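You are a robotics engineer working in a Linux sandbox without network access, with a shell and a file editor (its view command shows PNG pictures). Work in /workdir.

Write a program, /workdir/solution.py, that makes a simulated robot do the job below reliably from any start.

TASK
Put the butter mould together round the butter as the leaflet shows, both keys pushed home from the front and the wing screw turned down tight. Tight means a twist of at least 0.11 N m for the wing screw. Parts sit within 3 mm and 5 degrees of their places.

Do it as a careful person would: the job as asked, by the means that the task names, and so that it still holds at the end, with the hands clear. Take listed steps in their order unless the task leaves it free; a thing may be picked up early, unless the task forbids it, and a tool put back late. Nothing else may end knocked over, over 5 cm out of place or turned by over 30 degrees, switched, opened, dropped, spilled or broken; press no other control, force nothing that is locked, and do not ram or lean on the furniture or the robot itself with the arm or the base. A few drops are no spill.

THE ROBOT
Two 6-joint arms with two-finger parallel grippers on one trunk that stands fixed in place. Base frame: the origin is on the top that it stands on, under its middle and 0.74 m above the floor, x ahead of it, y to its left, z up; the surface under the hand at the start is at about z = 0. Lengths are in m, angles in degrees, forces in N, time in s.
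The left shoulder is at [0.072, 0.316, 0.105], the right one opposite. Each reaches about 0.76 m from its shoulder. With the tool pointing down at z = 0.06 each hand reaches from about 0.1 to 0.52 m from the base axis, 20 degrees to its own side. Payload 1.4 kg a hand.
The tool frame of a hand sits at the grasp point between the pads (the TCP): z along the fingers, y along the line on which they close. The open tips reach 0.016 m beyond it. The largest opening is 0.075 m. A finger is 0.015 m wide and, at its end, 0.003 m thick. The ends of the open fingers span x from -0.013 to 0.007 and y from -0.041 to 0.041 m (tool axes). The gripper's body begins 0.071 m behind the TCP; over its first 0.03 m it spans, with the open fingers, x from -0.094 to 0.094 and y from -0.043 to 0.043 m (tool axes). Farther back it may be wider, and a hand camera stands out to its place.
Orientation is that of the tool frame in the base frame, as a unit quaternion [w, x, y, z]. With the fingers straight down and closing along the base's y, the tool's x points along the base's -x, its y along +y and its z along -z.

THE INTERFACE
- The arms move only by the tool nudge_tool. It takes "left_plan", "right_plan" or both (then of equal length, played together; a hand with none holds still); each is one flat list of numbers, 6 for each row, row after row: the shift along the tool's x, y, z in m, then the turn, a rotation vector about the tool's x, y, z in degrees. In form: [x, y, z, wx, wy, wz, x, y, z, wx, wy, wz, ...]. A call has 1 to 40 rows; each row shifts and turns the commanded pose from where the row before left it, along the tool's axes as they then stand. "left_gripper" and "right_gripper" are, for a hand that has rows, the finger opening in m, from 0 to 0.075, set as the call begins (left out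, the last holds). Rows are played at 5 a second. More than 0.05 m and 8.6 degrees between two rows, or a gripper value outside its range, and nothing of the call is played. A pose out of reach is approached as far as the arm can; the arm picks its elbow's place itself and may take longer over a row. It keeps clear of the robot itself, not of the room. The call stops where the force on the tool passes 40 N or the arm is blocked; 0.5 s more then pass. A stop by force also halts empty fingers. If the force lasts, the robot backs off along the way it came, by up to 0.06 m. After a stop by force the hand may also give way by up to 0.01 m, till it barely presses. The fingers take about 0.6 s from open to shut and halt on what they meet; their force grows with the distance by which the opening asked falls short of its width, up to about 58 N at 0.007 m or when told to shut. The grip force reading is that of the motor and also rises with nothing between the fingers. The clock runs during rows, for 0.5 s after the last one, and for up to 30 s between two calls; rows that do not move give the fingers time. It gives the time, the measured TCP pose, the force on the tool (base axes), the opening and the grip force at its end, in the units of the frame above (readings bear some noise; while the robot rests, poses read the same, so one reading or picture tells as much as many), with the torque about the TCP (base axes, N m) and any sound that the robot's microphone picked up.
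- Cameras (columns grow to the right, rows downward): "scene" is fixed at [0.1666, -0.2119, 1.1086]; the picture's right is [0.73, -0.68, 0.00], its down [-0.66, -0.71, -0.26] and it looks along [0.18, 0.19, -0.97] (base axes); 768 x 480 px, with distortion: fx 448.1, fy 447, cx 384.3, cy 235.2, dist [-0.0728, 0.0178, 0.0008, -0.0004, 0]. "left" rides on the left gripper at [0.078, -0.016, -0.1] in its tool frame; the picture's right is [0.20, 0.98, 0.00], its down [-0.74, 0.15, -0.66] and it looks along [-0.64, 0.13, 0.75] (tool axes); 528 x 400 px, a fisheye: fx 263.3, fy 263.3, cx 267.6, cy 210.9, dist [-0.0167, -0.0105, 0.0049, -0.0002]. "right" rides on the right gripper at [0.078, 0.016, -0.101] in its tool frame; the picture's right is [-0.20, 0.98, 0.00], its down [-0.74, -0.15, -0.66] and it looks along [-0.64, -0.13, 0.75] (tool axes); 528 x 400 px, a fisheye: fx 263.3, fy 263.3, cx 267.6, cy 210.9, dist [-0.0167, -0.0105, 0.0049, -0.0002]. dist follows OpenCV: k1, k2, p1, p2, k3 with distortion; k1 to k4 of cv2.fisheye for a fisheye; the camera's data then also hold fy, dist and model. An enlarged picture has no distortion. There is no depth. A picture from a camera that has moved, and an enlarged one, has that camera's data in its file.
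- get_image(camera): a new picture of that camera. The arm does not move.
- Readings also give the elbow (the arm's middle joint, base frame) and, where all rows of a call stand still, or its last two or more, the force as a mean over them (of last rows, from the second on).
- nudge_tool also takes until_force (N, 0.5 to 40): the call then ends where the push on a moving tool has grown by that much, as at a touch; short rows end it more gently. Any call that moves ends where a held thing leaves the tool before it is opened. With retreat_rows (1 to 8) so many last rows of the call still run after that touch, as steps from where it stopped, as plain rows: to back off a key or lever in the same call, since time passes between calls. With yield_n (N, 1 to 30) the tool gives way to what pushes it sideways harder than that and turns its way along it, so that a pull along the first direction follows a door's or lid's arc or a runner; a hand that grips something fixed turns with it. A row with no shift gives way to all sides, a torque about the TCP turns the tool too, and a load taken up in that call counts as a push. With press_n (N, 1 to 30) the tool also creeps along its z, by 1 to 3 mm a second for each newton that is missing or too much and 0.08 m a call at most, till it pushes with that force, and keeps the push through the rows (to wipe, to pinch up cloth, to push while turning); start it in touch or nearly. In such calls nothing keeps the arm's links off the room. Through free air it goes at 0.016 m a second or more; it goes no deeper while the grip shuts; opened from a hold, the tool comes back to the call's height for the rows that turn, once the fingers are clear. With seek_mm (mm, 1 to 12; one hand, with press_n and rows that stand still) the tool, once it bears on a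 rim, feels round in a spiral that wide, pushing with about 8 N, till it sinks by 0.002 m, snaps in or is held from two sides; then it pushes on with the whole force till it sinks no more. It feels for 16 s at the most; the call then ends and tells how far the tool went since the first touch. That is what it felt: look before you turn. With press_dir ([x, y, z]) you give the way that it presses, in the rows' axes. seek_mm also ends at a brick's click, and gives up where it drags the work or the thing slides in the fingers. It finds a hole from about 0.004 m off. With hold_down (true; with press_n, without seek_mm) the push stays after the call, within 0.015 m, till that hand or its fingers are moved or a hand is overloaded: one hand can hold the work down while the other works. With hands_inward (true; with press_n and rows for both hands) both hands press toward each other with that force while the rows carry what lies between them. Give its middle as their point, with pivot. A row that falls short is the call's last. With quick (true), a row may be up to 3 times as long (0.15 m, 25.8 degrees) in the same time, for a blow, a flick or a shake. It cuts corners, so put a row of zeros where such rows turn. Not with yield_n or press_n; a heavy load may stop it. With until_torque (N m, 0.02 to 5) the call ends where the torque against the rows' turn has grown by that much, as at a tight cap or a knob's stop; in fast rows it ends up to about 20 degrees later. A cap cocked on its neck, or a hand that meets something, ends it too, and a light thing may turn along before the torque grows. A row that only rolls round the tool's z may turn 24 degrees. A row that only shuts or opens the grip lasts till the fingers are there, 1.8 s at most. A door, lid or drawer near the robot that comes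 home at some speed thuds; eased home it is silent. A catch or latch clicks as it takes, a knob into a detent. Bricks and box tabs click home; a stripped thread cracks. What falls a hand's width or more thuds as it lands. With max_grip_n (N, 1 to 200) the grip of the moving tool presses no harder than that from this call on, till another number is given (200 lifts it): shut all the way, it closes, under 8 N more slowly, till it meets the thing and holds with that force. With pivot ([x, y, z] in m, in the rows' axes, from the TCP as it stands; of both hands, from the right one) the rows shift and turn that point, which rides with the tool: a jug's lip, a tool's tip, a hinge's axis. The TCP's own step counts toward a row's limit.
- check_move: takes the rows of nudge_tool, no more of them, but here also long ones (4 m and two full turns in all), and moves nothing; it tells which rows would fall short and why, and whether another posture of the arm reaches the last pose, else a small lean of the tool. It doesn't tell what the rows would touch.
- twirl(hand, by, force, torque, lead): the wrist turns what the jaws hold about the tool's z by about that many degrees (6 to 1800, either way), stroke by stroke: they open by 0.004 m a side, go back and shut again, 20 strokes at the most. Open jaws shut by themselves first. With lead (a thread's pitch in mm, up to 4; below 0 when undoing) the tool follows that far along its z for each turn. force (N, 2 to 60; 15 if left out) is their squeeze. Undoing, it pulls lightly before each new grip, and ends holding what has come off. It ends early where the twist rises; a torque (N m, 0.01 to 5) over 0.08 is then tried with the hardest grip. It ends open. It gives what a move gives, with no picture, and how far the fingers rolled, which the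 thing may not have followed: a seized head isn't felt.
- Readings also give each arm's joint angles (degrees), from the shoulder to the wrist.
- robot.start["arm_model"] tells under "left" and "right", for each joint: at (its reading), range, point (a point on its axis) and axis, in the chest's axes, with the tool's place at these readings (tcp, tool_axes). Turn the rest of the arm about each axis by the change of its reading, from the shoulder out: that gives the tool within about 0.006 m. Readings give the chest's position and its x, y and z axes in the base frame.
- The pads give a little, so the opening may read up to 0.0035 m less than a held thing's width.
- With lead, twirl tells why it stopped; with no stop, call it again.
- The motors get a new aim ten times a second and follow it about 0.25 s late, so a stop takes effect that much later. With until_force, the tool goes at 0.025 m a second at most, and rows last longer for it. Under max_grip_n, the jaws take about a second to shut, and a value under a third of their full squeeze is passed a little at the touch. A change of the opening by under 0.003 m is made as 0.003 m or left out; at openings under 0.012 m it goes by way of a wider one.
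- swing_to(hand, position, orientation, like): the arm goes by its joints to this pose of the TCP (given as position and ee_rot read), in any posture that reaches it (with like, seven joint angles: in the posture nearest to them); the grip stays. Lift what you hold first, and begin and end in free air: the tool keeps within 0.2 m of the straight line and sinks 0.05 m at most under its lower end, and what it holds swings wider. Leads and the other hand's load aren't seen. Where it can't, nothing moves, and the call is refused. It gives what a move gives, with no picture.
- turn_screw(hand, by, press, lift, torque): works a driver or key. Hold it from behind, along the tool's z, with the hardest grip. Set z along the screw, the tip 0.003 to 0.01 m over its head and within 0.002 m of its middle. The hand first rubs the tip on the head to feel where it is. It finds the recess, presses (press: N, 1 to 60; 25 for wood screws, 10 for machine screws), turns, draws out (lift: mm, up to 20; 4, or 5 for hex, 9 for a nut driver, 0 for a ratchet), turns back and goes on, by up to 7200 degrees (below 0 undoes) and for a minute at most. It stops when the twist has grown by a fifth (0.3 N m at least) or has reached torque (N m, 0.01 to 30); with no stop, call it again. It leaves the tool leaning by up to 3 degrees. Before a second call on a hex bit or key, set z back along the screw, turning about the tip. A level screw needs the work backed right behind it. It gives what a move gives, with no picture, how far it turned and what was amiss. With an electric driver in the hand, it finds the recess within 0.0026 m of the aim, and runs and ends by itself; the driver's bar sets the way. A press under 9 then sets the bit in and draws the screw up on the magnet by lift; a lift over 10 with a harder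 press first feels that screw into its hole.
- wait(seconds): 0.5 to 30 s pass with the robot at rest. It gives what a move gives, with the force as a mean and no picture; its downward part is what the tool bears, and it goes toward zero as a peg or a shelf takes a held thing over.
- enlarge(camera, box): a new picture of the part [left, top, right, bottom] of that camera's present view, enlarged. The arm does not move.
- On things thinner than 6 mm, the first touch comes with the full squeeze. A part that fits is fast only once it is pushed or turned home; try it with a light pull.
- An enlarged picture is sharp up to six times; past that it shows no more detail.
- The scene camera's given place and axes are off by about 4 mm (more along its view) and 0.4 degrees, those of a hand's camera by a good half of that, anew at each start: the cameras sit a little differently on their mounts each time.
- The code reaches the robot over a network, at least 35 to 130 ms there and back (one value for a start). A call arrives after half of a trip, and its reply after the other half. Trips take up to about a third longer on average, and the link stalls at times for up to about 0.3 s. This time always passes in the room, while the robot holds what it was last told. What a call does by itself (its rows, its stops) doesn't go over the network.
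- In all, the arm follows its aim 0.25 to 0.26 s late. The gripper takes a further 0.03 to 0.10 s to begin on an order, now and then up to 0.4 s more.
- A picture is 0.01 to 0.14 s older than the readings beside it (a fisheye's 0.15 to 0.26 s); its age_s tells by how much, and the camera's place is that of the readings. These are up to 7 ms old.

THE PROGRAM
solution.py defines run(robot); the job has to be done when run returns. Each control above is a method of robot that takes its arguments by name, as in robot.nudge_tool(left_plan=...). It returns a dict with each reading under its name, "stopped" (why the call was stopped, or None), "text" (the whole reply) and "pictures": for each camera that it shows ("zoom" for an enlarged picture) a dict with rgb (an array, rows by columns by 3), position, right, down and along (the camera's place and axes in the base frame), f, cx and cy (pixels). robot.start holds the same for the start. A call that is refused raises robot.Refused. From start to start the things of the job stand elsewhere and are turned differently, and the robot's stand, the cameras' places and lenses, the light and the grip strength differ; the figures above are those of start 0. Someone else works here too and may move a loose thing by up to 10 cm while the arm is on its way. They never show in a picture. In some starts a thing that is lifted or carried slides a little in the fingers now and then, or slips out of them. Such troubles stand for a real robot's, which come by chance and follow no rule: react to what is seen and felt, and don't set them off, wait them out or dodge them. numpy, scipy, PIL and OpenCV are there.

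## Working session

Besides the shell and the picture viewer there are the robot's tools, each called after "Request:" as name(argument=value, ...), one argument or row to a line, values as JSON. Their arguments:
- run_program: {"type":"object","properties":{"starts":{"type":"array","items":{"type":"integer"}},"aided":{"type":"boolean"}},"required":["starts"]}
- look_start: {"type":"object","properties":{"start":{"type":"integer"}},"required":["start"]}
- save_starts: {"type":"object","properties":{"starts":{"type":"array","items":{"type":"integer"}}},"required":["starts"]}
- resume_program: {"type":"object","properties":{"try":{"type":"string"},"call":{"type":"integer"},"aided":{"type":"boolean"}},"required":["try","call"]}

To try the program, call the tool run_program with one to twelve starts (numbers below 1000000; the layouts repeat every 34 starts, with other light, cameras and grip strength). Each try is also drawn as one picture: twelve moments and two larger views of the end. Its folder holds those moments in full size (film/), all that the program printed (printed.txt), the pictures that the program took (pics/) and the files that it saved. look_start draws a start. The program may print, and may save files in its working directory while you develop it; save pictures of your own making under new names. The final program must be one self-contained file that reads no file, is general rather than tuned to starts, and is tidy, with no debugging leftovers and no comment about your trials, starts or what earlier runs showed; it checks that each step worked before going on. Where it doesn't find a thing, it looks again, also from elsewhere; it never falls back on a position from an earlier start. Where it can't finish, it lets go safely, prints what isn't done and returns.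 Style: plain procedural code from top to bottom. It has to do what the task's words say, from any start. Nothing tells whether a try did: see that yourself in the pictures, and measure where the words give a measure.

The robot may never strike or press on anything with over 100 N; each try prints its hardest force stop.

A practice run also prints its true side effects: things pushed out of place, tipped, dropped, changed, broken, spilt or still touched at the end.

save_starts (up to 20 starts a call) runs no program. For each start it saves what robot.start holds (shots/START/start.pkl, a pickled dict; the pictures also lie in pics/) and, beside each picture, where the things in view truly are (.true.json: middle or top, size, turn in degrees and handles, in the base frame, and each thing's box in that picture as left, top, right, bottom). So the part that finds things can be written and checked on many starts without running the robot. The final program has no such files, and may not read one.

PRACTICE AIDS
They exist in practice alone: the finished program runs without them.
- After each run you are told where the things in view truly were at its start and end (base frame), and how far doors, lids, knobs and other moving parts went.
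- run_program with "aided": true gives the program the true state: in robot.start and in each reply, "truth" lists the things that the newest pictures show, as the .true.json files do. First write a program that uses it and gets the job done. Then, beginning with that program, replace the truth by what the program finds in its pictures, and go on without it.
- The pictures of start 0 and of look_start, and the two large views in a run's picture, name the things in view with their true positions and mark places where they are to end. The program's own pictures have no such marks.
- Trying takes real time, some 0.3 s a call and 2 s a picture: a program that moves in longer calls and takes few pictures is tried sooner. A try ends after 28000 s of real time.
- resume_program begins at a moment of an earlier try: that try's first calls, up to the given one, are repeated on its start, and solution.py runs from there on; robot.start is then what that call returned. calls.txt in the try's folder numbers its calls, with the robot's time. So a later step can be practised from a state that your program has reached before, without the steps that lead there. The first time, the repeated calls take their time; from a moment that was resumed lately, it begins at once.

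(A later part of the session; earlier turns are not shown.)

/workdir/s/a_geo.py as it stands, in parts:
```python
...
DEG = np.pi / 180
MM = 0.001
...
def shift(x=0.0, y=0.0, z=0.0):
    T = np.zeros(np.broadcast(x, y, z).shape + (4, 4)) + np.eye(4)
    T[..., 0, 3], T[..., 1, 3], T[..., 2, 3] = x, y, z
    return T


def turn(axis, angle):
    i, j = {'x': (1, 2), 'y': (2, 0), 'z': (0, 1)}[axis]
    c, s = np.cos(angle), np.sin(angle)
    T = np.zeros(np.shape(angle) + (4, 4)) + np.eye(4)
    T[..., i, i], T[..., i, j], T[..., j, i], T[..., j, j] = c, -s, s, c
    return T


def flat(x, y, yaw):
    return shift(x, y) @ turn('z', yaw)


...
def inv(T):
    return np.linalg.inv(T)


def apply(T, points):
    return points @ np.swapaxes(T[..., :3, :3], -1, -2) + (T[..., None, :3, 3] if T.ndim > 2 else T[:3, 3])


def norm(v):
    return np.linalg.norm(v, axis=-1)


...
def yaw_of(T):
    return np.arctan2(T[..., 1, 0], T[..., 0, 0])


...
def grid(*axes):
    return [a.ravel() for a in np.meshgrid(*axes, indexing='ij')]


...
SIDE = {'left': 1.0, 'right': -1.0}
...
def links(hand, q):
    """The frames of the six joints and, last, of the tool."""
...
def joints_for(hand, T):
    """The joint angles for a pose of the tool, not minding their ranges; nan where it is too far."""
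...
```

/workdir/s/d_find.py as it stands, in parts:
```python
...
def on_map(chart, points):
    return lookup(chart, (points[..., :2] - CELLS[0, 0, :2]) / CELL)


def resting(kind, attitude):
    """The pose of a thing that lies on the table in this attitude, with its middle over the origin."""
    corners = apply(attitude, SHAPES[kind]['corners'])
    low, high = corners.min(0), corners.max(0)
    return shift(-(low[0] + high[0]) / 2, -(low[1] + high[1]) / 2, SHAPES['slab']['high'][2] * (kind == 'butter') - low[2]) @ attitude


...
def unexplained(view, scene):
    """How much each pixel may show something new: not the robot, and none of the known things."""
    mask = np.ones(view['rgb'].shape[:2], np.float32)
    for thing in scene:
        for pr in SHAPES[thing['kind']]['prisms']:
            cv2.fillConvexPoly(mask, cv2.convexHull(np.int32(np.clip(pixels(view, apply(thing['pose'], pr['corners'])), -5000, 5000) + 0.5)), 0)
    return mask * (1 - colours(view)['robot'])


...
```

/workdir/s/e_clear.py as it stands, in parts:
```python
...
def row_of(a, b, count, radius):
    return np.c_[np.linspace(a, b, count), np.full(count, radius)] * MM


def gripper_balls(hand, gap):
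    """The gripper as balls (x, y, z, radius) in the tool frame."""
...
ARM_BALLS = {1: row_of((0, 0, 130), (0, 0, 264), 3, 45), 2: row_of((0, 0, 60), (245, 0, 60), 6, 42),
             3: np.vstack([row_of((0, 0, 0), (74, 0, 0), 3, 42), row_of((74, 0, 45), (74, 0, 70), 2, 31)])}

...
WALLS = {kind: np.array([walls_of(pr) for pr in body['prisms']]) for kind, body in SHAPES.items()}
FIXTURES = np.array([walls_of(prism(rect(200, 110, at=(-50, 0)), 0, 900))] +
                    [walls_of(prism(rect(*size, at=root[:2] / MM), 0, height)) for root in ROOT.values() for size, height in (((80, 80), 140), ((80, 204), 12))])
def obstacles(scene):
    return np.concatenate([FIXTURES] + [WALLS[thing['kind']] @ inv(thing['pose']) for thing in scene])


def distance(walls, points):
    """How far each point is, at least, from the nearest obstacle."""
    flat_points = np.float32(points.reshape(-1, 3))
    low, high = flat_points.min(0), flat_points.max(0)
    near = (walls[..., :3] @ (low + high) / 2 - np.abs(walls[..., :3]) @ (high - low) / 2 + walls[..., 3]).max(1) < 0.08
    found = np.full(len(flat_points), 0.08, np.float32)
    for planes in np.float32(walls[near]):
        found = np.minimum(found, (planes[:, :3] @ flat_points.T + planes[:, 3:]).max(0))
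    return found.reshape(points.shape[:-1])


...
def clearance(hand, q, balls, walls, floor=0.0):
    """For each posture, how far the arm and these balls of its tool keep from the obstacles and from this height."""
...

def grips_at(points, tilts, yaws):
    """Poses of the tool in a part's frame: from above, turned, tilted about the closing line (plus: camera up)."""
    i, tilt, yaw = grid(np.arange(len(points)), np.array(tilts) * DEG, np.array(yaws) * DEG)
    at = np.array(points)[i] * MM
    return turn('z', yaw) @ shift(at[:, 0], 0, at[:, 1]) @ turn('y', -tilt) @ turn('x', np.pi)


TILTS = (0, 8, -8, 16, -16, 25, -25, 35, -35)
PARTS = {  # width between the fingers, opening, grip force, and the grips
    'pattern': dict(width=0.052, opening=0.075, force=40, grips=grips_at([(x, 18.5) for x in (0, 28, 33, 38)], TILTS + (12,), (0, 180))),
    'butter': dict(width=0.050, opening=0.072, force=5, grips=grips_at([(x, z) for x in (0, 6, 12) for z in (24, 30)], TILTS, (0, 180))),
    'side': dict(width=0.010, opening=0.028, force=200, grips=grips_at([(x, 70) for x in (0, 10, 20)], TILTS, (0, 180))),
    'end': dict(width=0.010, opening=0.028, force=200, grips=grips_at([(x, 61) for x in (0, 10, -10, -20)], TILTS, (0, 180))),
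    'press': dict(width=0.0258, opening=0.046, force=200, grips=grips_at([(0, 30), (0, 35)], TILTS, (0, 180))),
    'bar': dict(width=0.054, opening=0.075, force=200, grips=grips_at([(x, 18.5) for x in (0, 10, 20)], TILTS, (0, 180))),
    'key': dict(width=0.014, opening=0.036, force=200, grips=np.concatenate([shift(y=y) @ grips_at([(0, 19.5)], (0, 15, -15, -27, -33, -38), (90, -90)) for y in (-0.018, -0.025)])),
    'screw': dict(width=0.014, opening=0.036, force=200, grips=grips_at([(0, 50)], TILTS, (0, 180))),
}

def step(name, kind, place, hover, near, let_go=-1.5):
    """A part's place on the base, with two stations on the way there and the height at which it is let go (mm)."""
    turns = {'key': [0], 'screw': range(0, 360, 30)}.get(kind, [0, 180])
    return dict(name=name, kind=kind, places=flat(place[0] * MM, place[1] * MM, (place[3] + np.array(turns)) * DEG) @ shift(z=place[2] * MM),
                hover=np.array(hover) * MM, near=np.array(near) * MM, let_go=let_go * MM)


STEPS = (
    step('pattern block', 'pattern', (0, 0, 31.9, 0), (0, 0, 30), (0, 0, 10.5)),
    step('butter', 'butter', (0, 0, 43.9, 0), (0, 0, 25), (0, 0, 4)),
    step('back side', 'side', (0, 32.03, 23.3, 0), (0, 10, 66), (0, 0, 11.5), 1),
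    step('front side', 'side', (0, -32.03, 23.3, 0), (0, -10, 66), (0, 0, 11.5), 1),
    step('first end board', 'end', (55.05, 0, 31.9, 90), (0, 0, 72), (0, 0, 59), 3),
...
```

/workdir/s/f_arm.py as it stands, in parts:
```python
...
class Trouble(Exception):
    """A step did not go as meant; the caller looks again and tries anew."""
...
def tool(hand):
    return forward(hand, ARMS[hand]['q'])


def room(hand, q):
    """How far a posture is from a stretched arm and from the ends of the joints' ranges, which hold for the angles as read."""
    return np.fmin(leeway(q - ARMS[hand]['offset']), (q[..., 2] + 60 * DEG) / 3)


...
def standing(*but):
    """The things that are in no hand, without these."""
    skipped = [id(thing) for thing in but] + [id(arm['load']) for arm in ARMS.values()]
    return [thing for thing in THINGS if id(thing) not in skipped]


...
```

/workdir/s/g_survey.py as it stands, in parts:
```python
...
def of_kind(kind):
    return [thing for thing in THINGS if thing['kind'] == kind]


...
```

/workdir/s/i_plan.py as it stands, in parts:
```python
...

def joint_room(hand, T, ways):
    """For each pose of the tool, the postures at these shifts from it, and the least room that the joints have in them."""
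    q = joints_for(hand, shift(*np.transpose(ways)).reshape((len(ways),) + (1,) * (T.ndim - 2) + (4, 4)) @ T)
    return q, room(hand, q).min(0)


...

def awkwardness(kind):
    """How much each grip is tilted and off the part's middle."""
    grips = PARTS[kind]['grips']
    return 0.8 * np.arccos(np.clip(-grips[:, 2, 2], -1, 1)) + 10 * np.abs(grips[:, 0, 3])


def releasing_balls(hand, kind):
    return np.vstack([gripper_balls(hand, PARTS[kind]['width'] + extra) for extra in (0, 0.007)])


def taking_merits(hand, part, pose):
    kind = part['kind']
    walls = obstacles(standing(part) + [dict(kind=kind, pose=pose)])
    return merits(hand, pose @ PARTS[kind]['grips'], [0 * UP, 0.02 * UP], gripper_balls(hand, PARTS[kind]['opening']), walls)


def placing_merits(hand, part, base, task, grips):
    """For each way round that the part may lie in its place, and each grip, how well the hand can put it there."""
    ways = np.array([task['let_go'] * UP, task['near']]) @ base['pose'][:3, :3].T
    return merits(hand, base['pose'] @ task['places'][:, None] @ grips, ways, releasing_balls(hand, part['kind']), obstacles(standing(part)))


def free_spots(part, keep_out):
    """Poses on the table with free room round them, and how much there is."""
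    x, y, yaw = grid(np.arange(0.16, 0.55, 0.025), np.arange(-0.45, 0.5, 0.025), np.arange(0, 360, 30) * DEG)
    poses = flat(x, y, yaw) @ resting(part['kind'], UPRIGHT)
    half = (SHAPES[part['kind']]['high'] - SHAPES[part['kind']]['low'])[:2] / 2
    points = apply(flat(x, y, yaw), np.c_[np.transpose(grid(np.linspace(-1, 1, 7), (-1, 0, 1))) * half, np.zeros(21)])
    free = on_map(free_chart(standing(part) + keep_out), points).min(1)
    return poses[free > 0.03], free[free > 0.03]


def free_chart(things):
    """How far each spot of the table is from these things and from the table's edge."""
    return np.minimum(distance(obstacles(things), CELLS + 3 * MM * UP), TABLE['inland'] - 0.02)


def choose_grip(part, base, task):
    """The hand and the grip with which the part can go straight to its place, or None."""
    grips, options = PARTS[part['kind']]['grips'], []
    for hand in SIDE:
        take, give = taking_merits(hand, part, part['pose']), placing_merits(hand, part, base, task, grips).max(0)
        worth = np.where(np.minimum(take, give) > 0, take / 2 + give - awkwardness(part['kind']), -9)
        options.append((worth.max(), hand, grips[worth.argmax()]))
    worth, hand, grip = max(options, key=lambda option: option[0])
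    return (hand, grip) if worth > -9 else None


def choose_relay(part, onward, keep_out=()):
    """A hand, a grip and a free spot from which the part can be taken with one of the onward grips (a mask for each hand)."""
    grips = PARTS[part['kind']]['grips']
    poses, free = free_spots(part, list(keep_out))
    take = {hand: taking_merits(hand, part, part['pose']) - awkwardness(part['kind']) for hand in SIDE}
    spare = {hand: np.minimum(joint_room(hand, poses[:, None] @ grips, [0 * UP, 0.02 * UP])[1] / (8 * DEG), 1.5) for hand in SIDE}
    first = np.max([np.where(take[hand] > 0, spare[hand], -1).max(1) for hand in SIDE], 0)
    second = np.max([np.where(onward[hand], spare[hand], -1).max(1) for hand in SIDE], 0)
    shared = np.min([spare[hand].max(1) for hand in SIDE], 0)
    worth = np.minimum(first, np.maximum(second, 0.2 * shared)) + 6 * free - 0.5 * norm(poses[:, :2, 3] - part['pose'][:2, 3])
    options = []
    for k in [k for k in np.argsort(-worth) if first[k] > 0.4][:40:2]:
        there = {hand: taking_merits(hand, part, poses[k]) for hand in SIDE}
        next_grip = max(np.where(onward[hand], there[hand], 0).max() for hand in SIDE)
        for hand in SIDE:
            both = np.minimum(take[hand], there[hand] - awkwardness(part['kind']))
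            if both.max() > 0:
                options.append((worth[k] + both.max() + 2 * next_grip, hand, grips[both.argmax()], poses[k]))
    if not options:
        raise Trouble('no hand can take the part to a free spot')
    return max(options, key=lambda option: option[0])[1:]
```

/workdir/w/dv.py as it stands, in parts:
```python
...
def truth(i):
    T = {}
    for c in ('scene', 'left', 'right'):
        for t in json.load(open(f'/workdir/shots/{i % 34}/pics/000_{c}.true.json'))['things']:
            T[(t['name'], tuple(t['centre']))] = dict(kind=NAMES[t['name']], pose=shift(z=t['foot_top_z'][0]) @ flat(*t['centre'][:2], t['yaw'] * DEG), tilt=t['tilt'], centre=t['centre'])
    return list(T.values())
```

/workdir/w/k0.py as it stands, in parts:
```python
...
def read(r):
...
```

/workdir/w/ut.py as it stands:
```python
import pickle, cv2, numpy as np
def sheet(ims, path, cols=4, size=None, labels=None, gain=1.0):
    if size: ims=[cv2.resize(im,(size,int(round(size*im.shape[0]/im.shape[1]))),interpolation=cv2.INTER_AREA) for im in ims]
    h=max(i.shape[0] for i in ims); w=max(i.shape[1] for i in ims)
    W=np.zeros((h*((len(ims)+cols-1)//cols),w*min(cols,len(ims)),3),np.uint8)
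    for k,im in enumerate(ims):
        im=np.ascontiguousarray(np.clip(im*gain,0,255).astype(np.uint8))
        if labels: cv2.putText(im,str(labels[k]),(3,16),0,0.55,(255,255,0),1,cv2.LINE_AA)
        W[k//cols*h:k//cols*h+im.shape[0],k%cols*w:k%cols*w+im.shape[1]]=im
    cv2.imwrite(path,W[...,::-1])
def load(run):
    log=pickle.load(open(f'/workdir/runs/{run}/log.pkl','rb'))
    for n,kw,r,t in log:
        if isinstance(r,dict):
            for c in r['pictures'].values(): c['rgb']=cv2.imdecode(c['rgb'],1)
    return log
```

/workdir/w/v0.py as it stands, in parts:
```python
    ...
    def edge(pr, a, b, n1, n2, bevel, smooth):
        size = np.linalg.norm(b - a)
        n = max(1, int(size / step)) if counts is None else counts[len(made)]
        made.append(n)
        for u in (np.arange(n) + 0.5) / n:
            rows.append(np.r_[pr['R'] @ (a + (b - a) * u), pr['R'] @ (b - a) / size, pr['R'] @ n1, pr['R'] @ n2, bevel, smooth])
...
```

```bash
cd /workdir; python3 - <<'E'
s=open('s/e_clear.py').read()
s=s.replace("grips_at([(x, 18.5) for x in (0, 28, 33, 38)], TILTS + (12,), (0, 180))","np.concatenate([grips_at([(0, 18.5)], TILTS, (0, 180)), grips_at([(35, 20)], (15, 17), (0, 180))])")
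s=s.replace("grips_at([(x, z) for x in (0, 6, 12) for z in (24, 30)], TILTS, (0, 180))","np.concatenate([grips_at([(0, 28)], TILTS, (0, 180)), grips_at([(9, 32), (13, 31)], (0, -3), (0, 180))])")
s=s.replace("grips_at([(x, 70) for x in (0, 10, 20)], TILTS","grips_at([(x, 70) for x in (0, 12)], TILTS")
s=s.replace("grips_at([(x, 61) for x in (0, 10, -10, -20)], TILTS","grips_at([(x, 61) for x in (0, 10)], TILTS")
s=s.replace("grips_at([(x, 18.5) for x in (0, 10, 20)], TILTS","grips_at([(0, 18.5)], TILTS")
open('s/e_clear.py','w').write(s)
s=open('s/i_plan.py').read()
a=s.index('def joint_room'); b=s.index('def awkwardness')
s=s[:a]+'''def joint_room(hand, stations):
    """The least room that the joints have at the stations (first axis) of each way of the tool."""
    return room(hand, joints_for(hand, np.array(stations))).min(0)


def merits(hand, stations, balls, walls):
    """How good each way of the tool is at its stations; below zero where it cannot be used."""
    spare = joint_room(hand, stations)
    merit, usable = np.full(spare.shape, -1.0), spare > 2.5 * DEG
    if usable.any():
        clear = clearance(hand, joints_for(hand, np.array(stations)[:, usable]), balls, walls, -0.01).min(0)
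        merit[usable] = np.where(clear > 2.5 * MM, 1 + np.minimum(clear / (8 * MM), 1) + np.minimum(spare[usable] / (8 * DEG), 1), -1)
    return merit


def taking_stations(T):
    return [T, shift(z=0.02) @ T]


def placing_stations(mould, task, grips):
    return [mould @ (shift(*way) @ task['places'][:, None] @ grips) for way in (task['let_go'] * UP, task['near'])]


'''+s[b:]
s=s.replace("merits(hand, pose @ PARTS[kind]['grips'], [0 * UP, 0.02 * UP], gripper_balls","merits(hand, taking_stations(pose @ PARTS[kind]['grips']), gripper_balls")
s=s.replace("""    ways = np.array([task['let_go'] * UP, task['near']]) @ base['pose'][:3, :3].T
    return merits(hand, base['pose'] @ task['places'][:, None] @ grips, ways, releasing""","""    return merits(hand, placing_stations(base['pose'], task, grips), releasing""")
s=s.replace("joint_room(hand, poses[:, None] @ grips, [0 * UP, 0.02 * UP])[1]","joint_room(hand, taking_stations(poses[:, None] @ grips))")
s+='''

# ---------------------------------------------------------------- choosing where the base stands, and its way there

POST_GRIPS = np.array([flat(x, 0, quarter * np.pi / 2) @ shift(z=0.098) @ turn('x', np.pi) for x in (-0.1, 0.1) for quarter in range(4)])
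FOOTPRINT = np.transpose(grid(np.linspace(-0.123, 0.123, 11), np.linspace(-0.069, 0.069, 7), [0.0]))


def fitting_grips(hand, task):
    """Which grips keep the gripper clear of the mould as it stands at this step."""
    earlier = STEPS[:[other is task for other in STEPS].index(True)]
    walls = obstacles([dict(kind='base', pose=UPRIGHT)] + [dict(kind=other['kind'], pose=other['places'][0]) for other in earlier])[len(FIXTURES):]
    balls, T = releasing_balls(hand, task['kind']), np.array(placing_stations(UPRIGHT, task, PARTS[task['kind']]['grips']))[:, 0]
    return (distance(walls, apply(T, balls[:, :3])) - balls[:, 3]).min((0, 2)) > 3 * MM


def site_costs(poses):
    """How awkward the work would be with the base at each of these poses; infinite where a step could not be done."""
    cost = np.zeros(len(poses))
    for task in STEPS[-2::-1] + STEPS[-1:]:
        kind, alive = task['kind'], np.flatnonzero(cost < 30)
        best = np.full(len(poses), np.inf)
        for hand in SIDE:
            fitting = fitting_grips(hand, task)
            direct = np.mean([taking_merits(hand, part, part['pose'])[fitting] > 0 for part in of_kind(kind)] or [fitting[fitting]], 0)
            for chunk in np.array_split(alive, len(alive) // 300 + 1):
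                spare = joint_room(hand, placing_stations(poses[chunk, None, None], task, PARTS[kind]['grips'][fitting])).max(1) / DEG
                each = np.where(spare > 2.8, (np.maximum(8 - spare, 0) / 4)**2, np.inf) + awkwardness(kind)[fitting] + (1 - direct) * (8 if kind == 'butter' else 0.7)
                best[chunk] = np.minimum(best[chunk], each.min(1))
        cost += best
    return cost


def loose_parts():
    return [thing for thing in standing() if thing['kind'] in PARTS and thing['kind'] != 'butter' and 'on' not in thing]


def plan_base(base):
    """The way of the base to a good site, as a list of (pose, number of the hand and grip that moves it there)."""
    at = base['pose'][:2, 3]
    steps = [np.arange(np.ceil((low - v) / 0.02), (high - v) / 0.02) for v, low, high in zip(at, (0.17, -0.36), (0.58, 0.44))] + [np.arange(36)]
    i, j, k = grid(*steps)
    poses = flat(at[0] + 0.02 * i, at[1] + 0.02 * j, yaw_of(base['pose']) + 10 * DEG * k)
    start, loose = np.argmin(np.abs(i) + np.abs(j) + k), loose_parts()
    fixed, free = (on_map(free_chart(things), apply(poses, FOOTPRINT)).min(1) for things in (standing(base, *loose), loose))
    open_poses = np.flatnonzero(fixed >= min(0.012, fixed[start]))
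    usable = np.zeros((16, len(poses)), bool)
    usable[:, open_poses] = np.concatenate([joint_room(hand, [poses[open_poses] @ POST_GRIPS[:, None]]) > 5 * DEG for hand in SIDE])
    toll = 0.02 + 0.4 * np.clip(1 - fixed / 0.03, 0, 1) + 0.4 * np.clip(1 - free / 0.025, 0, 1)
    number = np.arange(len(poses)).reshape([len(axis) for axis in steps])
    edges = []
    for move in np.transpose(grid(*[(-1, 0, 1)] * 3)):
        to = np.roll(number, -move, (0, 1, 2)).ravel()
        grip, pose = np.nonzero(usable & usable[:, to] & (np.abs(i[to] - i) + np.abs(j[to] - j) < 3))
        edges.append((grip * len(poses) + pose, grip * len(poses) + to[pose], toll[to[pose]] * norm(move)))
    grip, pose = np.nonzero(usable)
    for ends in ((grip * len(poses) + pose, 16 * len(poses) + pose), (16 * len(poses) + pose, grip * len(poses) + pose)):
        edges.append(ends + (np.full(len(pose), 0.5),))
    a, b, weight = np.concatenate(edges, 1)
    graph = coo_matrix((weight, (a.astype(int), b.astype(int))), (17 * len(poses),) * 2).tocsr()
    far, before = dijkstra(graph, indices=16 * len(poses) + start, return_predecessors=True)
    total = far[-len(poses):] + 3 * np.clip(1 - fixed / 0.05, 0, 1) + 2 * np.clip(1 - free / 0.06, 0, 1)
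    total[np.isfinite(total)] += site_costs(poses[np.isfinite(total)])
    if not np.isfinite(total.min()):
        raise Trouble('there is no site where the base can be worked on')
    node, way = 16 * len(poses) + total.argmin(), []
    while before[node] >= 0:
        if node < 16 * len(poses):
            way.insert(0, (poses[node % len(poses)], node // len(poses)))
        node = before[node]
    return way
'''
open('s/i_plan.py','w').write(s)
E
cat > w/t13.py <<'E'
exec(open('/workdir/w/env.py').read())
def world(i):
    THINGS[:]=[dict(kind=t['kind'],pose=t['pose'] if not t['tilt'] else flat(*t['centre'][:2],yaw_of(t['pose']))@resting('screw',LYING_SCREW)) for t in truth(i) if t['kind'] not in('side','end') and (t['kind']!='screw' or t['tilt'])]
    rack=of_kind('rack')[0]
    for kind,y,_ in RACK_SLOTS+(() if of_kind('screw') else (('screw',80.7,0),)): THINGS.append(dict(kind=kind,pose=rack['pose']@shift(0,y*MM,.005),on=rack))
    ys=[t['pose'][1,3] for t in THINGS]; L=of_kind('leaflet')[0]['pose']
    TABLE['inland']=np.clip(np.minimum(np.minimum(CELLS[...,0]+.1,L[0,3]+.06-CELLS[...,0]),np.minimum(CELLS[...,1]-min(min(ys)-.08,-.45),max(max(ys)+.2,.56)-CELLS[...,1])),0,9)
def fmt(P): return f"({P[0,3]*1e3:.0f},{P[1,3]*1e3:.0f},{yaw_of(P)/DEG:.0f})"
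if __name__=='__main__':
  for i in map(int,sys.argv[1:]):
    world(i); base=of_kind('base')[0]; t0=time.time()
    try: way=plan_base(base)
    except Trouble as e: print(i,e); continue
    t1=time.time()-t0
    legs=[g for n,(p,g) in enumerate(way) if n==0 or way[n-1][1]!=g]
    hit=[t['kind'] for t in loose_parts() if way and on_map(free_chart([t]),apply(np.array([p for p,g in way]),FOOTPRINT)).min()<.012]
    o=f"{i} {fmt(base['pose'])}->{fmt(way[-1][0]) if way else ''} n{len(way)} legs{legs} hit{hit} {t1:.0f}s |"
    if way: base['pose']=way[-1][0]
    for task in STEPS:
        c=[t for t in of_kind(task['kind']) if t.get('on') is not base]
        if not c: continue
        part=c[0]; o+=' '+task['kind'][:3]+':'
        try:
          for n in range(3):
            ch=choose_grip(part,base,task)
            if ch: o+=ch[0][0].upper(); break
            onward={h:placing_merits(h,part,base,task,PARTS[part['kind']]['grips']).max(0)>0 for h in SIDE}
            h,g,p=choose_relay(part,onward); o+=h[0]; part['pose']=p; part.pop('on',None)
        except Trouble as e: o+='!!'
        part.update(on=base,pose=base['pose']@task['places'][0])
    print(o,f'{time.time()-t0:.0f}s',flush=True)
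E
(python3 w/t13.py 0 2 4 6 8 10 12 14 16 18 20 22 > w/o1 2>&1 &  python3 w/t13.py 1 3 5 7 9 11 13 15 17 19 21 23 > w/o2 2>&1; wait); cat w/o1 w/o2 | sed 's/np.int64//g;s/np.int32//g'
```

```text
0 (442,229,38)->(262,89,78) n11 legs[(1)] hit['pattern', 'key', 'bar'] 5s | pat:!! but:R sid:L sid:L end:L end:L pre:R bar:L key:!! key:L scr:L 6s
2 (439,104,-88)->(339,44,62) n17 legs[(2)] hit[] 5s | pat:rrr but:R sid:L sid:L end:L end:L pre:!! bar:R key:rL key:R scr:L 6s
4 (408,111,-89)->(288,91,-19) n8 legs[(2)] hit['bar'] 3s | pat:rrr but:R sid:L sid:L end:L end:L pre:lL bar:!! key:rR key:R scr:L 4s
6 (423,238,91)->(443,278,-119) n16 legs[(4)] hit[] 2s | pat:rrr but:L sid:L sid:L end:L end:L pre:rL bar:L key:L key:L scr:L 4s
8 (420,253,-99)->(420,233,-79) n3 legs[(3)] hit[] 4s | pat:rll but:L sid:L sid:L end:L end:L pre:!! bar:L key:L key:L scr:L 5s
10 (239,51,71)->(199,31,101) n4 legs[(10)] hit[] 3s | pat:rrr but:R sid:L sid:L end:L end:L pre:R bar:L key:L key:R scr:!! 3s
12 (399,36,91)->(299,76,71) n6 legs[(6)] hit[] 4s | pat:rrl but:R sid:L sid:L end:L end:L pre:lR bar:L key:L key:R scr:L 5s
14 (464,195,20)->(264,95,-100) n21 legs[(2)] hit['pattern', 'bar'] 3s | pat:rrr but:R sid:L sid:L end:L end:L pre:R bar:!! key:R key:rL scr:L 4s
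16 (385,250,-92)->(405,210,-152) n7 legs[(7)] hit[] 5s | pat:lll but:lL sid:L sid:L end:L end:L pre:rL bar:L key:L key:rL scr:L 6s
18 (497,334,-2)->(397,294,28) n7 legs[(2)] hit['pattern', 'press', 'key', 'key', 'bar', 'screw'] 3s | pat:lll but:L sid:L sid:L end:L end:L pre:rL bar:L key:rL key:L scr:!! 5s
20 (446,222,177)->(366,222,137) n5 legs[(5)] hit[] 2s | pat:lll but:L sid:L sid:L end:L end:L pre:rL bar:L key:rL key:rL scr:L 4s
22 (517,242,1)->(277,102,-9) n14 legs[(2)] hit['pattern', 'bar', 'screw'] 3s | pat:!! but:R sid:L sid:L end:L end:L pre:lL bar:!! key:L key:L scr:!! 3s
1 (418,166,-81)->(358,186,-81) n4 legs[(3)] hit[] 5s | pat:lll but:rL sid:L sid:L end:L end:L pre:rL bar:!! key:L key:rL scr:L 7s
3 (427,103,-163)->(287,83,-163) n8 legs[(7)] hit['bar'] 2s | pat:rrr but:R sid:L sid:L end:L end:L pre:R bar:!! key:rR key:rL scr:!! 3s
5 (406,105,-103)->(326,65,-13) n11 legs[(2)] hit['bar'] 2s | pat:rll but:R sid:L sid:L end:L end:L pre:R bar:!! key:rR key:R scr:L 3s
7 (388,151,90)->(328,131,70) n4 legs[(6)] hit[] 5s | pat:rrr but:lL sid:L sid:L end:L end:L pre:rL bar:L key:L key:R scr:L 6s
9 (443,208,-87)->(223,108,-97) n12 legs[(3)] hit['bar'] 3s | pat:rrr but:R sid:L sid:L end:L end:L pre:R bar:!! key:rR key:L scr:L 4s
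11 (370,297,-94)->(210,97,-104) n12 legs[(7)] hit['key', 'key', 'bar'] 4s | pat:rrr but:R sid:L sid:L end:L end:L pre:L bar:L key:!! key:!! scr:L 5s
13 (477,284,-16)->(217,104,-106) n15 legs[(3)] hit['key', 'bar'] 3s | pat:rrr but:R sid:L sid:L end:L end:L pre:rR bar:!! key:R key:L scr:L 5s
15 (445,181,-95)->(285,81,25) n21 legs[(2)] hit['pattern', 'bar'] 3s | pat:!! but:R sid:L sid:L end:L end:L pre:R bar:L key:L key:R scr:L 4s
17 (393,189,87)->(333,209,97) n4 legs[(6)] hit[] 2s | pat:rrl but:L sid:L sid:L end:L end:L pre:lL bar:L key:L key:rL scr:L 4s
19 (461,206,5)->(281,106,175) n19 legs[(1)] hit['bar'] 3s | pat:rrr but:R sid:L sid:L end:L end:L pre:rR bar:L key:R key:L scr:L 4s
21 (425,203,179)->(225,43,-101) n13 legs[(7)] hit[] 4s | pat:lll but:L sid:L sid:L end:L end:L pre:lL bar:L key:rrr scr:L 6s
23 (426,-151,89)-> n0 legs[] hit[] 1s | pat:rll but:R sid:R sid:lR end:R end:R pre:R bar:R key:R key:R scr:lR 3s
```

```bash
cd /workdir; cat > w/t.py <<'E'
__name__='x'; exec(open('/workdir/w/t13.py').read())
world(8); base=of_kind('base')[0]; base['pose']=flat(.42,.233,-79*DEG); part=of_kind('pattern')[0]; task=STEPS[0]
G=PARTS['pattern']['grips']
for h in SIDE:
    print(h,fitting_grips(h,task)[-4:],taking_merits(h,part,part['pose'])[-4:],placing_merits(h,part,base,task,G)[:,-4:])
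h='left'; S=np.array(placing_stations(base['pose'],task,G[-4:])); q=joints_for(h,S); print(room(h,q)/DEG); 
b=releasing_balls(h,'pattern'); W=obstacles(standing(part)); print(clearance(h,q,b,W,-.01)*1e3)
d=distance(W,apply(S,b[:,:3]))-b[:,3]; print(d.min(-1)*1e3, b[d[0,0].argmin(-1)]*1e3)
E
python3 w/t.py
```

```text
left [ True  True  True  True] [-1. -1. -1. -1.] [[-1. -1. -1. -1.]
 [-1. -1. -1. -1.]]
right [ True  True  True  True] [-1. -1. -1. -1.] [[-1. -1. -1. -1.]
 [-1. -1. -1. -1.]]
[[[13.69 18.35 14.41 17.35]
  [18.35 13.69 17.35 14.41]]

 [[13.69 15.88 14.41 14.89]
  [15.88 13.69 14.89 14.41]]]
[[[ 1.15  1.15 -1.93 -1.93]
  [ 1.15  1.15 -1.93 -1.93]]

 [[ 9.76  9.76  7.96  7.96]
  [ 9.76  9.76  7.96  7.96]]]
[[[3.48 3.48 5.32 5.32]
  [3.48 3.48 5.32 5.32]]

 [[9.76 9.76 7.96 7.96]
  [9.76 9.76 7.96 7.96]]] [[  86.  -18. -108.   17.]
 [  86.  -18. -108.   17.]
 [  -3.  -26.   16.   -3.]
 [  -3.  -26.   16.   -3.]]
```

```bash
cd /workdir; python3 - <<'E'
s=open('s/e_clear.py').read()
s=s.replace("""        found = np.minimum(found, (planes[:, :3] @ flat_points.T + planes[:, 3:]).max(0))
""","""        beyond = planes[:, :3] @ flat_points.T + planes[:, 3:]
        found = np.minimum(found, np.minimum(beyond.max(0), 0) + np.sqrt((np.maximum(beyond, 0)**2).sum(0)))
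""")
s=s.replace('"""How far each point is, at least, from the nearest obstacle."""','"""How far each point is from the nearest obstacle, up to 8 cm."""')
s=s.replace("grips_at([(0, 30), (0, 35)], TILTS, (0, 180))","grips_at([(0, 32)], TILTS, range(0, 360, 45))")
s=s.replace("'screw': dict(width=0.014, opening=0.036, force=200, grips=grips_at([(0, 50)], TILTS, (0, 180))),",
 "'screw': dict(width=0.050, opening=0.072, force=200, grips=shift(z=0.042) @ grips_at([(0, 0)], (0, 12, -12, 25, -25, 40, -40, 55, -55, 70, -70), (90, -90)) @ shift(z=-0.009)),")
open('s/e_clear.py','w').write(s)
s=open('s/i_plan.py').read()
s=s.replace("""    fixed, free = (on_map(free_chart(things), apply(poses, FOOTPRINT)).min(1) for things in (standing(base, *loose), loose))
""","""    covered = apply(poses, FOOTPRINT)
    fixed = on_map(free_chart(standing(base, *loose)), covered).min(1)
    free = np.array([on_map(distance(obstacles([part]), CELLS + 3 * MM * UP), covered).min(1) for part in loose]).reshape(-1, len(poses))
""")
s=s.replace("0.4 * np.clip(1 - free / 0.025, 0, 1)","0.4 * np.clip(1 - free / 0.025, 0, 1).sum(0)")
s=s.replace("2 * np.clip(1 - free / 0.06, 0, 1)","2 * np.clip(1 - free / 0.06, 0, 1).sum(0)")
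s=s.replace("toll = 0.02 +","toll = 0.05 +").replace("(8 if kind == 'butter' else 0.7)","(6 if kind == 'butter' else 0.6)")
open('s/i_plan.py','w').write(s)
s=open('w/t13.py').read()
s=s.replace("""    if way: base['pose']=way[-1][0]
""","""    for t in [t for t in loose_parts() if t['kind'] in hit and on_map(free_chart([t]),apply(np.array([p for p,g in way]),FOOTPRINT)).min()<.012]:
        try: t['pose']=choose_relay(t,{h:np.ones(len(PARTS[t['kind']]['grips']),bool) for h in SIDE},[dict(kind='base',pose=p) for p,g in way])[2]
        except Trouble: o+='(!!)'
    if way: base['pose']=way[-1][0]
""")
open('w/t13.py','w').write(s)
E
(python3 w/t13.py 0 2 4 6 8 10 12 14 16 18 20 22 > w/o1 2>&1 &  python3 w/t13.py 1 3 5 7 9 11 13 15 17 19 21 23 > w/o2 2>&1; wait); cat w/o1 w/o2 | sed 's/np.int64//g;s/np.int32//g'
```

```text
0 (442,229,38)->(382,249,58) n4 legs[(2)] hit[] 7s | pat:L but:rL sid:L sid:L end:L end:L pre:rL bar:L key:L key:L scr:L 9s
2 (439,104,-88)->(339,44,-108) n7 legs[(3)] hit[] 6s | pat:L but:R sid:L sid:L end:L end:L pre:L bar:R key:R key:rL scr:L 7s
4 (408,111,-89)->(288,91,-19) n8 legs[(2)] hit['bar'] 4s | pat:R but:R sid:L sid:L end:L end:L pre:L bar:L key:rR key:R scr:L 5s
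6 (423,238,91)->(443,278,-119) n16 legs[(4)] hit[] 4s | pat:L but:L sid:L sid:L end:L end:L pre:L bar:L key:L key:L scr:L 4s
8 (420,253,-99)->(420,233,-79) n3 legs[(3)] hit[] 5s | pat:rL but:L sid:L sid:L end:L end:L pre:L bar:L key:L key:L scr:L 6s
10 (239,51,71)->(199,31,101) n4 legs[(10)] hit[] 5s | pat:R but:R sid:L sid:L end:L end:L pre:R bar:L key:L key:R scr:L 5s
12 (399,36,91)->(319,56,81) n5 legs[(6)] hit[] 6s | pat:rL but:R sid:L sid:L end:L end:L pre:R bar:L key:L key:R scr:L 7s
14 (464,195,20)->(244,95,20) n13 legs[(2)] hit['bar'] 5s | pat:lL but:R sid:L sid:L end:L end:L pre:R bar:L key:rL key:rR scr:L 7s
16 (385,250,-92)->(425,230,-152) n7 legs[(7)] hit[] 7s | pat:L but:lL sid:L sid:L end:L end:L pre:L bar:L key:L key:rL scr:L 9s
18 (497,334,-2)->(397,314,28) n7 legs[(2)] hit['pattern', 'press', 'key', 'key', 'bar', 'screw'] 5s |(!!) pat:lll but:L sid:L sid:L end:L end:L pre:L bar:L key:L key:L scr:!! 8s
20 (446,222,177)->(366,242,147) n5 legs[(7)] hit[] 3s | pat:lll but:L sid:L sid:L end:L end:L pre:L bar:L key:rL key:rL scr:L 5s
22 (517,242,1)->(377,242,11) n8 legs[(3)] hit[] 4s | pat:!! but:rL sid:L sid:L end:L end:L pre:L bar:L key:L key:L scr:!! 5s
1 (418,166,-81)->(358,146,-61) n4 legs[(3)] hit[] 7s | pat:L but:rL sid:L sid:L end:L end:L pre:R bar:!! key:R key:rL scr:L 9s
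3 (427,103,-163)->(287,83,-163) n8 legs[(7)] hit['bar'] 3s | pat:rL but:R sid:L sid:L end:L end:L pre:R bar:L key:L key:rL scr:L 4s
5 (406,105,-103)->(366,45,-23) n9 legs[(3)] hit[] 4s | pat:R but:R sid:L sid:L end:L end:L pre:R bar:L key:rR key:R scr:L 4s
7 (388,151,90)->(368,171,90) n2 legs[(6)] hit[] 7s | pat:L but:lL sid:L sid:L end:L end:L pre:R bar:L key:L key:rL scr:L 8s
9 (443,208,-87)->(243,108,-87) n12 legs[(3)] hit['bar'] 5s | pat:rL but:R sid:L sid:L end:L end:L pre:R bar:L key:rL key:L scr:L 6s
11 (370,297,-94)->(370,277,-74) n3 legs[(7)] hit[] 6s | pat:L but:lL sid:L sid:L end:L end:L pre:L bar:L key:L key:L scr:L 6s
13 (477,284,-16)->(377,244,-76) n7 legs[(3)] hit[] 5s | pat:rL but:rL sid:L sid:L end:L end:L pre:L bar:L key:L key:L scr:L 6s
15 (445,181,-95)->(425,161,-85) n2 legs[(3)] hit[] 5s | pat:L but:rL sid:L sid:L end:L end:L pre:rL bar:L key:rL key:rL scr:L 7s
17 (393,189,87)->(353,209,97) n3 legs[(6)] hit[] 4s | pat:L but:L sid:L sid:L end:L end:L pre:L bar:L key:L key:rL scr:L 4s
19 (461,206,5)->(281,106,175) n18 legs[(1)] hit['bar'] 5s | pat:R but:R sid:L sid:L end:L end:L pre:R bar:L key:R key:L scr:L 6s
21 (425,203,179)->(225,63,-91) n12 legs[(7)] hit[] 7s | pat:lL but:L sid:L sid:L end:L end:L pre:L bar:L key:R scr:L 7s
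23 (426,-151,89)-> n0 legs[] hit[] 3s | pat:R but:R sid:R sid:lR end:R end:R pre:R bar:R key:R key:R scr:R 3s
```

```bash
cd /workdir; cat > w/t.py <<'E'
__name__='x'; exec(open('/workdir/w/t13.py').read())
for i in (16,11,0):
    world(i); part=of_kind('butter')[0]; G=PARTS['butter']['grips'][-8:]; h='left'
    S=np.array(taking_stations(part['pose']@G)); q=joints_for(h,S); print(i,room(h,q).min(0)/DEG); 
    b=gripper_balls(h,.072); W=obstacles(standing()); print(clearance(h,np.nan_to_num(q),b,W,-.01).min(0)*1e3)
    d=distance(W,apply(S,b[:,:3]))-b[:,3]; print(d.min(-1).min(0)*1e3)
E
python3 w/t.py
```

```text
16 [-33.3  -57.3  -33.87 -57.3  -33.55 -57.3  -34.1   -0.22]
[11.   35.   11.    7.15 11.   35.   11.    3.72]
[11.   11.   11.    7.15 11.    8.73 11.    3.72]
11 [-44.97 -57.3  -45.32 -57.3  -45.12 -57.3  -45.46   0.96]
[11. 35. 11. 11. 11. 35. 11. 11.]
[11. 11. 11. 11. 11. 11. 11. 11.]
0 [-57.3 -57.3 -57.3 -57.3 -57.3 -57.3 -57.3 -57.3]
[35. 11. 35. 35. 35. 35. 35. 35.]
[11. 11. 11. 11. 11. 11. 11. 11.]
```

```bash
cd /workdir; python3 - <<'E'
s=open('s/e_clear.py').read()
s=s.replace("row_of((74, 0, 45), (74, 0, 70), 2, 31)","row_of((74, 0, 45), (74, 0, 60), 2, 32)")
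a=s.index('def grips_at'); b=s.index('def step(')
s=s[:a]+'''def grips_at(points, tilts, yaws=(0, 180), leans=(0,)):
    """Poses of the tool in a part's frame: from above, turned, tilted about the closing line (plus: camera up), leaning sideways."""
    i, tilt, yaw, lean = grid(np.arange(len(points)), *(np.array(angles) * DEG for angles in (tilts, yaws, leans)))
    at = np.array(points)[i] * MM
    return turn('z', yaw) @ shift(at[:, 0], 0, at[:, 1]) @ turn('x', lean) @ turn('y', -tilt) @ turn('x', np.pi)


def part_type(width, opening, force, *grips):
    """A leaning grip only serves to reach a far part, which then settles square between the fingers."""
    grips = np.concatenate(grips)
    square = np.abs(grips[:, 2, 1]) < 0.01
    awkward = 0.8 * np.arccos(np.clip(-grips[:, 2, 2], -1, 1)) + 10 * np.abs(grips[:, 0, 3]) + 0.8 * ~square
    return dict(width=width * MM, opening=opening * MM, force=force, grips=grips, square=square, awkward=awkward)


TILTS, FEW_TILTS = (0, 8, -8, 16, -16, 25, -25, 35, -35), (0, -18, -35)
PARTS = {
    'pattern': part_type(52, 75, 200, grips_at([(0, 18.5)], TILTS), grips_at([(35, 20)], (15, 17)), grips_at([(0, 20)], FEW_TILTS, leans=(5, -5))),
    'butter': part_type(50, 72, 5, grips_at([(0, 28)], TILTS), grips_at([(9, 32), (13, 31)], (0, -3)), grips_at([(0, 28)], FEW_TILTS, leans=(7, -7))),
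    'side': part_type(10, 28, 200, grips_at([(0, 70), (12, 70)], TILTS)),
    'end': part_type(10, 28, 200, grips_at([(0, 61), (10, 61)], TILTS)),
    'press': part_type(25.8, 46, 200, grips_at([(0, 32)], TILTS, range(0, 360, 45))),
    'bar': part_type(54, 75, 200, grips_at([(0, 18.5)], TILTS), grips_at([(0, 22)], FEW_TILTS, leans=(7, -7))),
    'key': part_type(14, 36, 200, shift(y=-0.025) @ grips_at([(0, 19.5)], (-27, -33, -38), (-90,)), shift(y=-0.018) @ grips_at([(0, 19.5)], (0, 15, -15, -30), (90, -90)),
                     shift(y=-0.018) @ grips_at([(0, 22)], FEW_TILTS, (90, -90), (12, -12))),
    'screw': part_type(50, 72, 200, shift(z=0.042) @ grips_at([(0, 0)], (0, 12, -12, 25, -25, 40, -40, 55, -55, 70, -70), (90, -90)) @ shift(z=-0.009)),
}


'''+s[b:]
open('s/e_clear.py','w').write(s)

s=open('s/i_plan.py').read()
a=s.index('def awkwardness'); b=s.index('def releasing_balls')
s=s[:a]+s[b:]
a=s.index('def placing_merits'); b=s.index('# ---------------------------------------------------------------- choosing where')
s=s[:a]+'''def placing_merits(hand, part, base, task, grips):
    """For each way round that the part may lie in its place, and each grip, how well the hand can put it there."""
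    return merits(hand, placing_stations(base['pose'], task, grips), releasing_balls(hand, part['kind']), obstacles(standing(part)))


def onward_merits(part, base, task):
    """For each hand and grip, how well it can put the part in its place."""
    kind = PARTS[part['kind']]
    return np.where(kind['square'], [placing_merits(hand, part, base, task, kind['grips']).max(0) for hand in SIDE], -1)


def chart_of(things):
    return distance(obstacles(things)[len(FIXTURES):], CELLS + 3 * MM * UP)


def free_chart(things):
    """How far each spot of the table is from these things, the robot and the table's edge."""
    return np.minimum(distance(obstacles(things), CELLS + 3 * MM * UP), TABLE['inland'] - 0.02)


def free_spots(part, keep_out):
    """Poses where the part can be set down for a while, and how welcome each is; butter stays on its slab or the pattern block if it can."""
    x, y, yaw = grid(np.arange(0.16, 0.55, 0.025), np.arange(-0.45, 0.5, 0.025), np.arange(0, 360, 30) * DEG)
    half = (SHAPES[part['kind']]['high'] - SHAPES[part['kind']]['low'])[:2] / 2
    points = apply(flat(x, y, yaw), np.c_[np.transpose(grid(np.linspace(-1, 1, 7), (-1, 0, 1))) * half, np.zeros(21)])
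    free = on_map(free_chart(standing(part) + keep_out), points).min(1)
    poses, welcome = (flat(x, y, yaw) @ resting(part['kind'], LYING_SCREW if part['kind'] == 'screw' else UPRIGHT))[free > 0.03], 6 * free[free > 0.03]
    if part['kind'] == 'butter':
        along, yaw = grid((-0.03, 0, 0.03), np.arange(0, 180, 15) * DEG)
        clean = [slab['pose'] @ flat(along, 0, yaw) @ shift(z=0.005) for slab in of_kind('slab')]
        clean += [block['pose'] @ flat(0, 0, yaw[:12]) @ shift(z=0.012) for block in of_kind('pattern') if 'on' in block]
        poses = np.concatenate([shift(z=-0.005) @ poses] + clean)
        welcome = np.r_[welcome - 5, np.zeros(len(poses) - len(welcome))]
    return poses, welcome


def choose_grip(part, onward):
    """The hand and the grip with which the part can go straight to its place, or None."""
    kind = PARTS[part['kind']]
    take = np.array([taking_merits(hand, part, part['pose']) for hand in SIDE])
    worth = np.where(np.minimum(take, onward) > 0, take / 2 + onward - kind['awkward'], -9)
    hand, grip = np.unravel_index(worth.argmax(), worth.shape)
    return (list(SIDE)[hand], kind['grips'][grip]) if worth.max() > -9 else None


def choose_relay(part, onward, keep_out=()):
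    """A hand, a grip and a free spot from which the part gets to its place in one more move, else in two."""
    kind = PARTS[part['kind']]
    poses, welcome = free_spots(part, list(keep_out))
    take = np.array([taking_merits(hand, part, part['pose']) for hand in SIDE])
    spare = np.minimum(np.stack([joint_room(hand, taking_stations(poses[:, None] @ kind['grips'])) for hand in SIDE], 1) / (8 * DEG), 1.3)
    first, last = np.where(take > 0, spare, -1).max((1, 2)), np.where(onward > 0, spare, -1).max((1, 2))
    between = np.minimum(spare, np.minimum(spare, (last + np.minimum(welcome, 0))[:, None, None]).max(0, initial=-1)).max((1, 2))
    worth = np.minimum(first, np.maximum(last, 0.2 * between)) + welcome - 0.5 * norm(poses[:, :2, 3] - part['pose'][:2, 3])
    moved = np.abs(poses - part['pose']).max((1, 2)) > 0.02
    options = []
    for k in [k for k in np.argsort(-worth) if first[k] > 0.4 and moved[k] and max(last[k], between[k]) > 0.4][:30]:
        there = np.array([taking_merits(hand, part, poses[k]) for hand in SIDE])
        both = np.where(np.minimum(take, there) > 0, np.minimum(take, there) - kind['awkward'], -9)
        hand, grip = np.unravel_index(both.argmax(), both.shape)
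        if both.max() > -9:
            options.append((worth[k] + both.max() + 2 * np.where(onward > 0, there, 0).max(), list(SIDE)[hand], kind['grips'][grip], poses[k]))
    if not options:
        raise Trouble(f"no hand can take the {part['kind']} to a free spot")
    return max(options, key=lambda option: option[0])[1:]


'''+s[b:]
s=s.replace("""    return (distance(walls, apply(T, balls[:, :3])) - balls[:, 3]).min((0, 2)) > 3 * MM
""","""    return PARTS[task['kind']]['square'] & ((distance(walls, apply(T, balls[:, :3])) - balls[:, 3]).min((0, 2)) > 3 * MM)
""")
s=s.replace("""                spare = joint_room(hand, placing_stations(poses[chunk, None, None], task, PARTS[kind]['grips'][fitting])).max(1) / DEG
                each = np.where(spare > 2.8, (np.maximum(8 - spare, 0) / 4)**2, np.inf) + awkwardness(kind)[fitting] + (1 - direct) * (6 if kind == 'butter' else 0.6)
                best[chunk] = np.minimum(best[chunk], each.min(1))
""","""                q = joints_for(hand, np.array(placing_stations(poses[chunk, None, None], task, PARTS[kind]['grips'][fitting])))
                spare = room(hand, q).min(0) / DEG
                if kind in ('pattern', 'butter'):
                    wrist = apply(inv(poses[chunk, None, None]) @ links(hand, np.nan_to_num(q[0]))[3], ARM_BALLS[3][:, :3])
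                    spare[(distance(WALLS['base'], wrist) - ARM_BALLS[3][:, 3]).min(-1) < 5 * MM] = -1
                each = np.where(spare > 2.8, (np.maximum(8 - spare, 0) / 4)**2, np.inf).min(1) + PARTS[kind]['awkward'][fitting] + 0.6 * (1 - direct)
                best[chunk] = np.minimum(best[chunk], each.min(1, initial=np.inf))
""")
s=s.replace("on_map(distance(obstacles([part]), CELLS + 3 * MM * UP), covered)","on_map(chart_of([part]), covered)")
s=s.replace("    low, high = flat_points.min(0), flat_points.max(0)","    low, high = flat_points.min(0, initial=9), flat_points.max(0, initial=-9)")
s+='''

def in_the_way(base, way):
    """A loose part that the base would touch on this way, or put out of the hands' reach."""
    poses, at = np.array([pose for pose, _ in way]), base['pose']
    for part in loose_parts():
        base['pose'] = poses[-1]
        shut_in = max(taking_merits(hand, part, part['pose']).max() for hand in SIDE) < 0
        base['pose'] = at
        if shut_in or on_map(chart_of([part]), apply(poses, FOOTPRINT)).min() < 0.012:
            if max(taking_merits(hand, part, part['pose']).max() for hand in SIDE) > 0:
                return part
'''
open('s/i_plan.py','w').write(s)
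s=open('s/e_clear.py').read()
s=s.replace("    low, high = flat_points.min(0), flat_points.max(0)","    low, high = flat_points.min(0, initial=9), flat_points.max(0, initial=-9)")
open('s/e_clear.py','w').write(s)
s=open('w/t13.py').read()
a=s.index("    hit=[t['kind']"); b=s.index("    if way: base['pose']")
s=s[:a]+'''    o=f"{i} {fmt(base['pose'])}->{fmt(way[-1][0]) if way else ''} n{len(way)} legs{legs} {t1:.0f}s "
    for n in range(4):
        t=way and in_the_way(base,way)
        if not t: break
        o+=' move '+t['kind']
        try: t['pose']=choose_relay(t,np.ones((2,len(PARTS[t['kind']]['grips']))),[dict(kind='base',pose=p) for p,g in way])[2]
        except Trouble: o+='(!!)'; break
    o+='|'
'''+s[b:]
s=s.replace("""            ch=choose_grip(part,base,task)""","""            onward=onward_merits(part,base,task); ch=choose_grip(part,onward)""")
s=s.replace("""            onward={h:placing_merits(h,part,base,task,PARTS[part['kind']]['grips']).max(0)>0 for h in SIDE}
""","").replace("o+=h[0];","o+=h[0]+(f'{p[2,3]*1e3:.0f}' if part['kind']=='butter' else '');").replace("for n in range(3)","for n in range(4)")
open('w/t13.py','w').write(s)
E
(python3 w/t13.py 0 2 4 6 8 10 12 14 16 18 20 22 > w/o1 2>&1 &  python3 w/t13.py 1 3 5 7 9 11 13 15 17 19 21 23 > w/o2 2>&1; wait); cat w/o1 w/o2 | sed 's/np.int64//g;s/np.int32//g;s/sid:L sid:L end:L end:L/../'
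```

```text
0 (442,229,38)->(382,249,58) n4 legs[(2)] 7s | pat:L but:l44L .. pre:rL bar:L key:L key:L scr:L 8s
2 (439,104,-88)->(399,104,-88) n3 legs[(3)] 6s | pat:L but:r0L .. pre:L bar:L key:R key:rL scr:L 7s
4 (408,111,-89)->(408,71,-69) n3 legs[(3)] 4s | pat:R but:r5L .. pre:L bar:L key:rR key:R scr:L 5s
6 (423,238,91)->(443,278,-119) n16 legs[(4)] 3s | pat:L but:L .. pre:L bar:L key:L key:L scr:L 3s
8 (420,253,-99)->(420,233,-79) n3 legs[(3)] 5s | pat:rL but:L .. pre:L bar:L key:L key:L scr:L 6s
10 (239,51,71)->(219,31,101) n4 legs[(10)] 4s | pat:R but:R .. pre:R bar:L key:lL key:R scr:L 5s
12 (399,36,91)->(319,56,81) n5 legs[(6)] 5s | pat:rL but:R .. pre:R bar:L key:lL key:R scr:L 6s
14 (464,195,20)->(444,195,-80) n11 legs[(2)] 4s | pat:lL but:l44L .. pre:rL bar:L key:L key:rL scr:L 6s
16 (385,250,-92)->(425,230,-152) n7 legs[(7)] 7s | pat:L but:l5L .. pre:L bar:L key:L key:rL scr:L 8s
18 (497,334,-2)->(417,274,-42) n7 legs[(3)] 5s | pat:L but:L .. pre:L bar:L key:L key:rL scr:!! 6s
20 (446,222,177)->(326,242,127) n7 legs[(5)] 3s | pat:rL but:L .. pre:L bar:L key:rL key:rL scr:L 4s
22 (517,242,1)->(357,162,41) n12 legs[(2)] 4s  move pattern move bar| pat:L but:l44L .. pre:L bar:rL key:L key:L scr:!! 6s
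1 (418,166,-81)->(338,166,-71) n5 legs[(3)] 7s | pat:L but:l44L .. pre:R bar:lL key:L key:rL scr:L 8s
3 (427,103,-163)->(347,103,-173) n5 legs[(7)] 3s | pat:rL but:r5L .. pre:R bar:L key:L key:rL scr:L 4s
5 (406,105,-103)->(406,105,-93) n2 legs[(3)] 3s | pat:rL but:r44L .. pre:R bar:L key:rR key:rL scr:L 5s
7 (388,151,90)->(368,171,90) n2 legs[(6)] 7s | pat:L but:r44L .. pre:R bar:L key:L key:rL scr:L 8s
9 (443,208,-87)->(423,208,-77) n3 legs[(3)] 4s | pat:rL but:r5L .. pre:rL bar:L key:L key:L scr:L 6s
11 (370,297,-94)->(370,277,-74) n3 legs[(7)] 5s | pat:L but:l5L .. pre:L bar:L key:L key:L scr:L 6s
13 (477,284,-16)->(377,244,-76) n7 legs[(3)] 4s | pat:rL but:r5L .. pre:L bar:L key:L key:L scr:L 6s
15 (445,181,-95)->(425,161,-85) n2 legs[(3)] 5s | pat:L but:l44L .. pre:rL bar:L key:rL key:rL scr:L 6s
17 (393,189,87)->(353,209,97) n3 legs[(6)] 4s | pat:L but:L .. pre:L bar:L key:L key:rL scr:L 5s
19 (461,206,5)->(381,166,-65) n8 legs[(3)] 4s | pat:rL but:r44L .. pre:rL bar:L key:rR key:L scr:L 6s
21 (425,203,179)->(225,63,-101) n12 legs[(7)] 5s | pat:lL but:L .. pre:L bar:L key:!! scr:L 6s
23 (426,-151,89)->(346,-151,89) n5 legs[(10)] 2s  move bar| pat:R but:R sid:L sid:R end:R end:R pre:R bar:R key:R key:R scr:L 3s
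```

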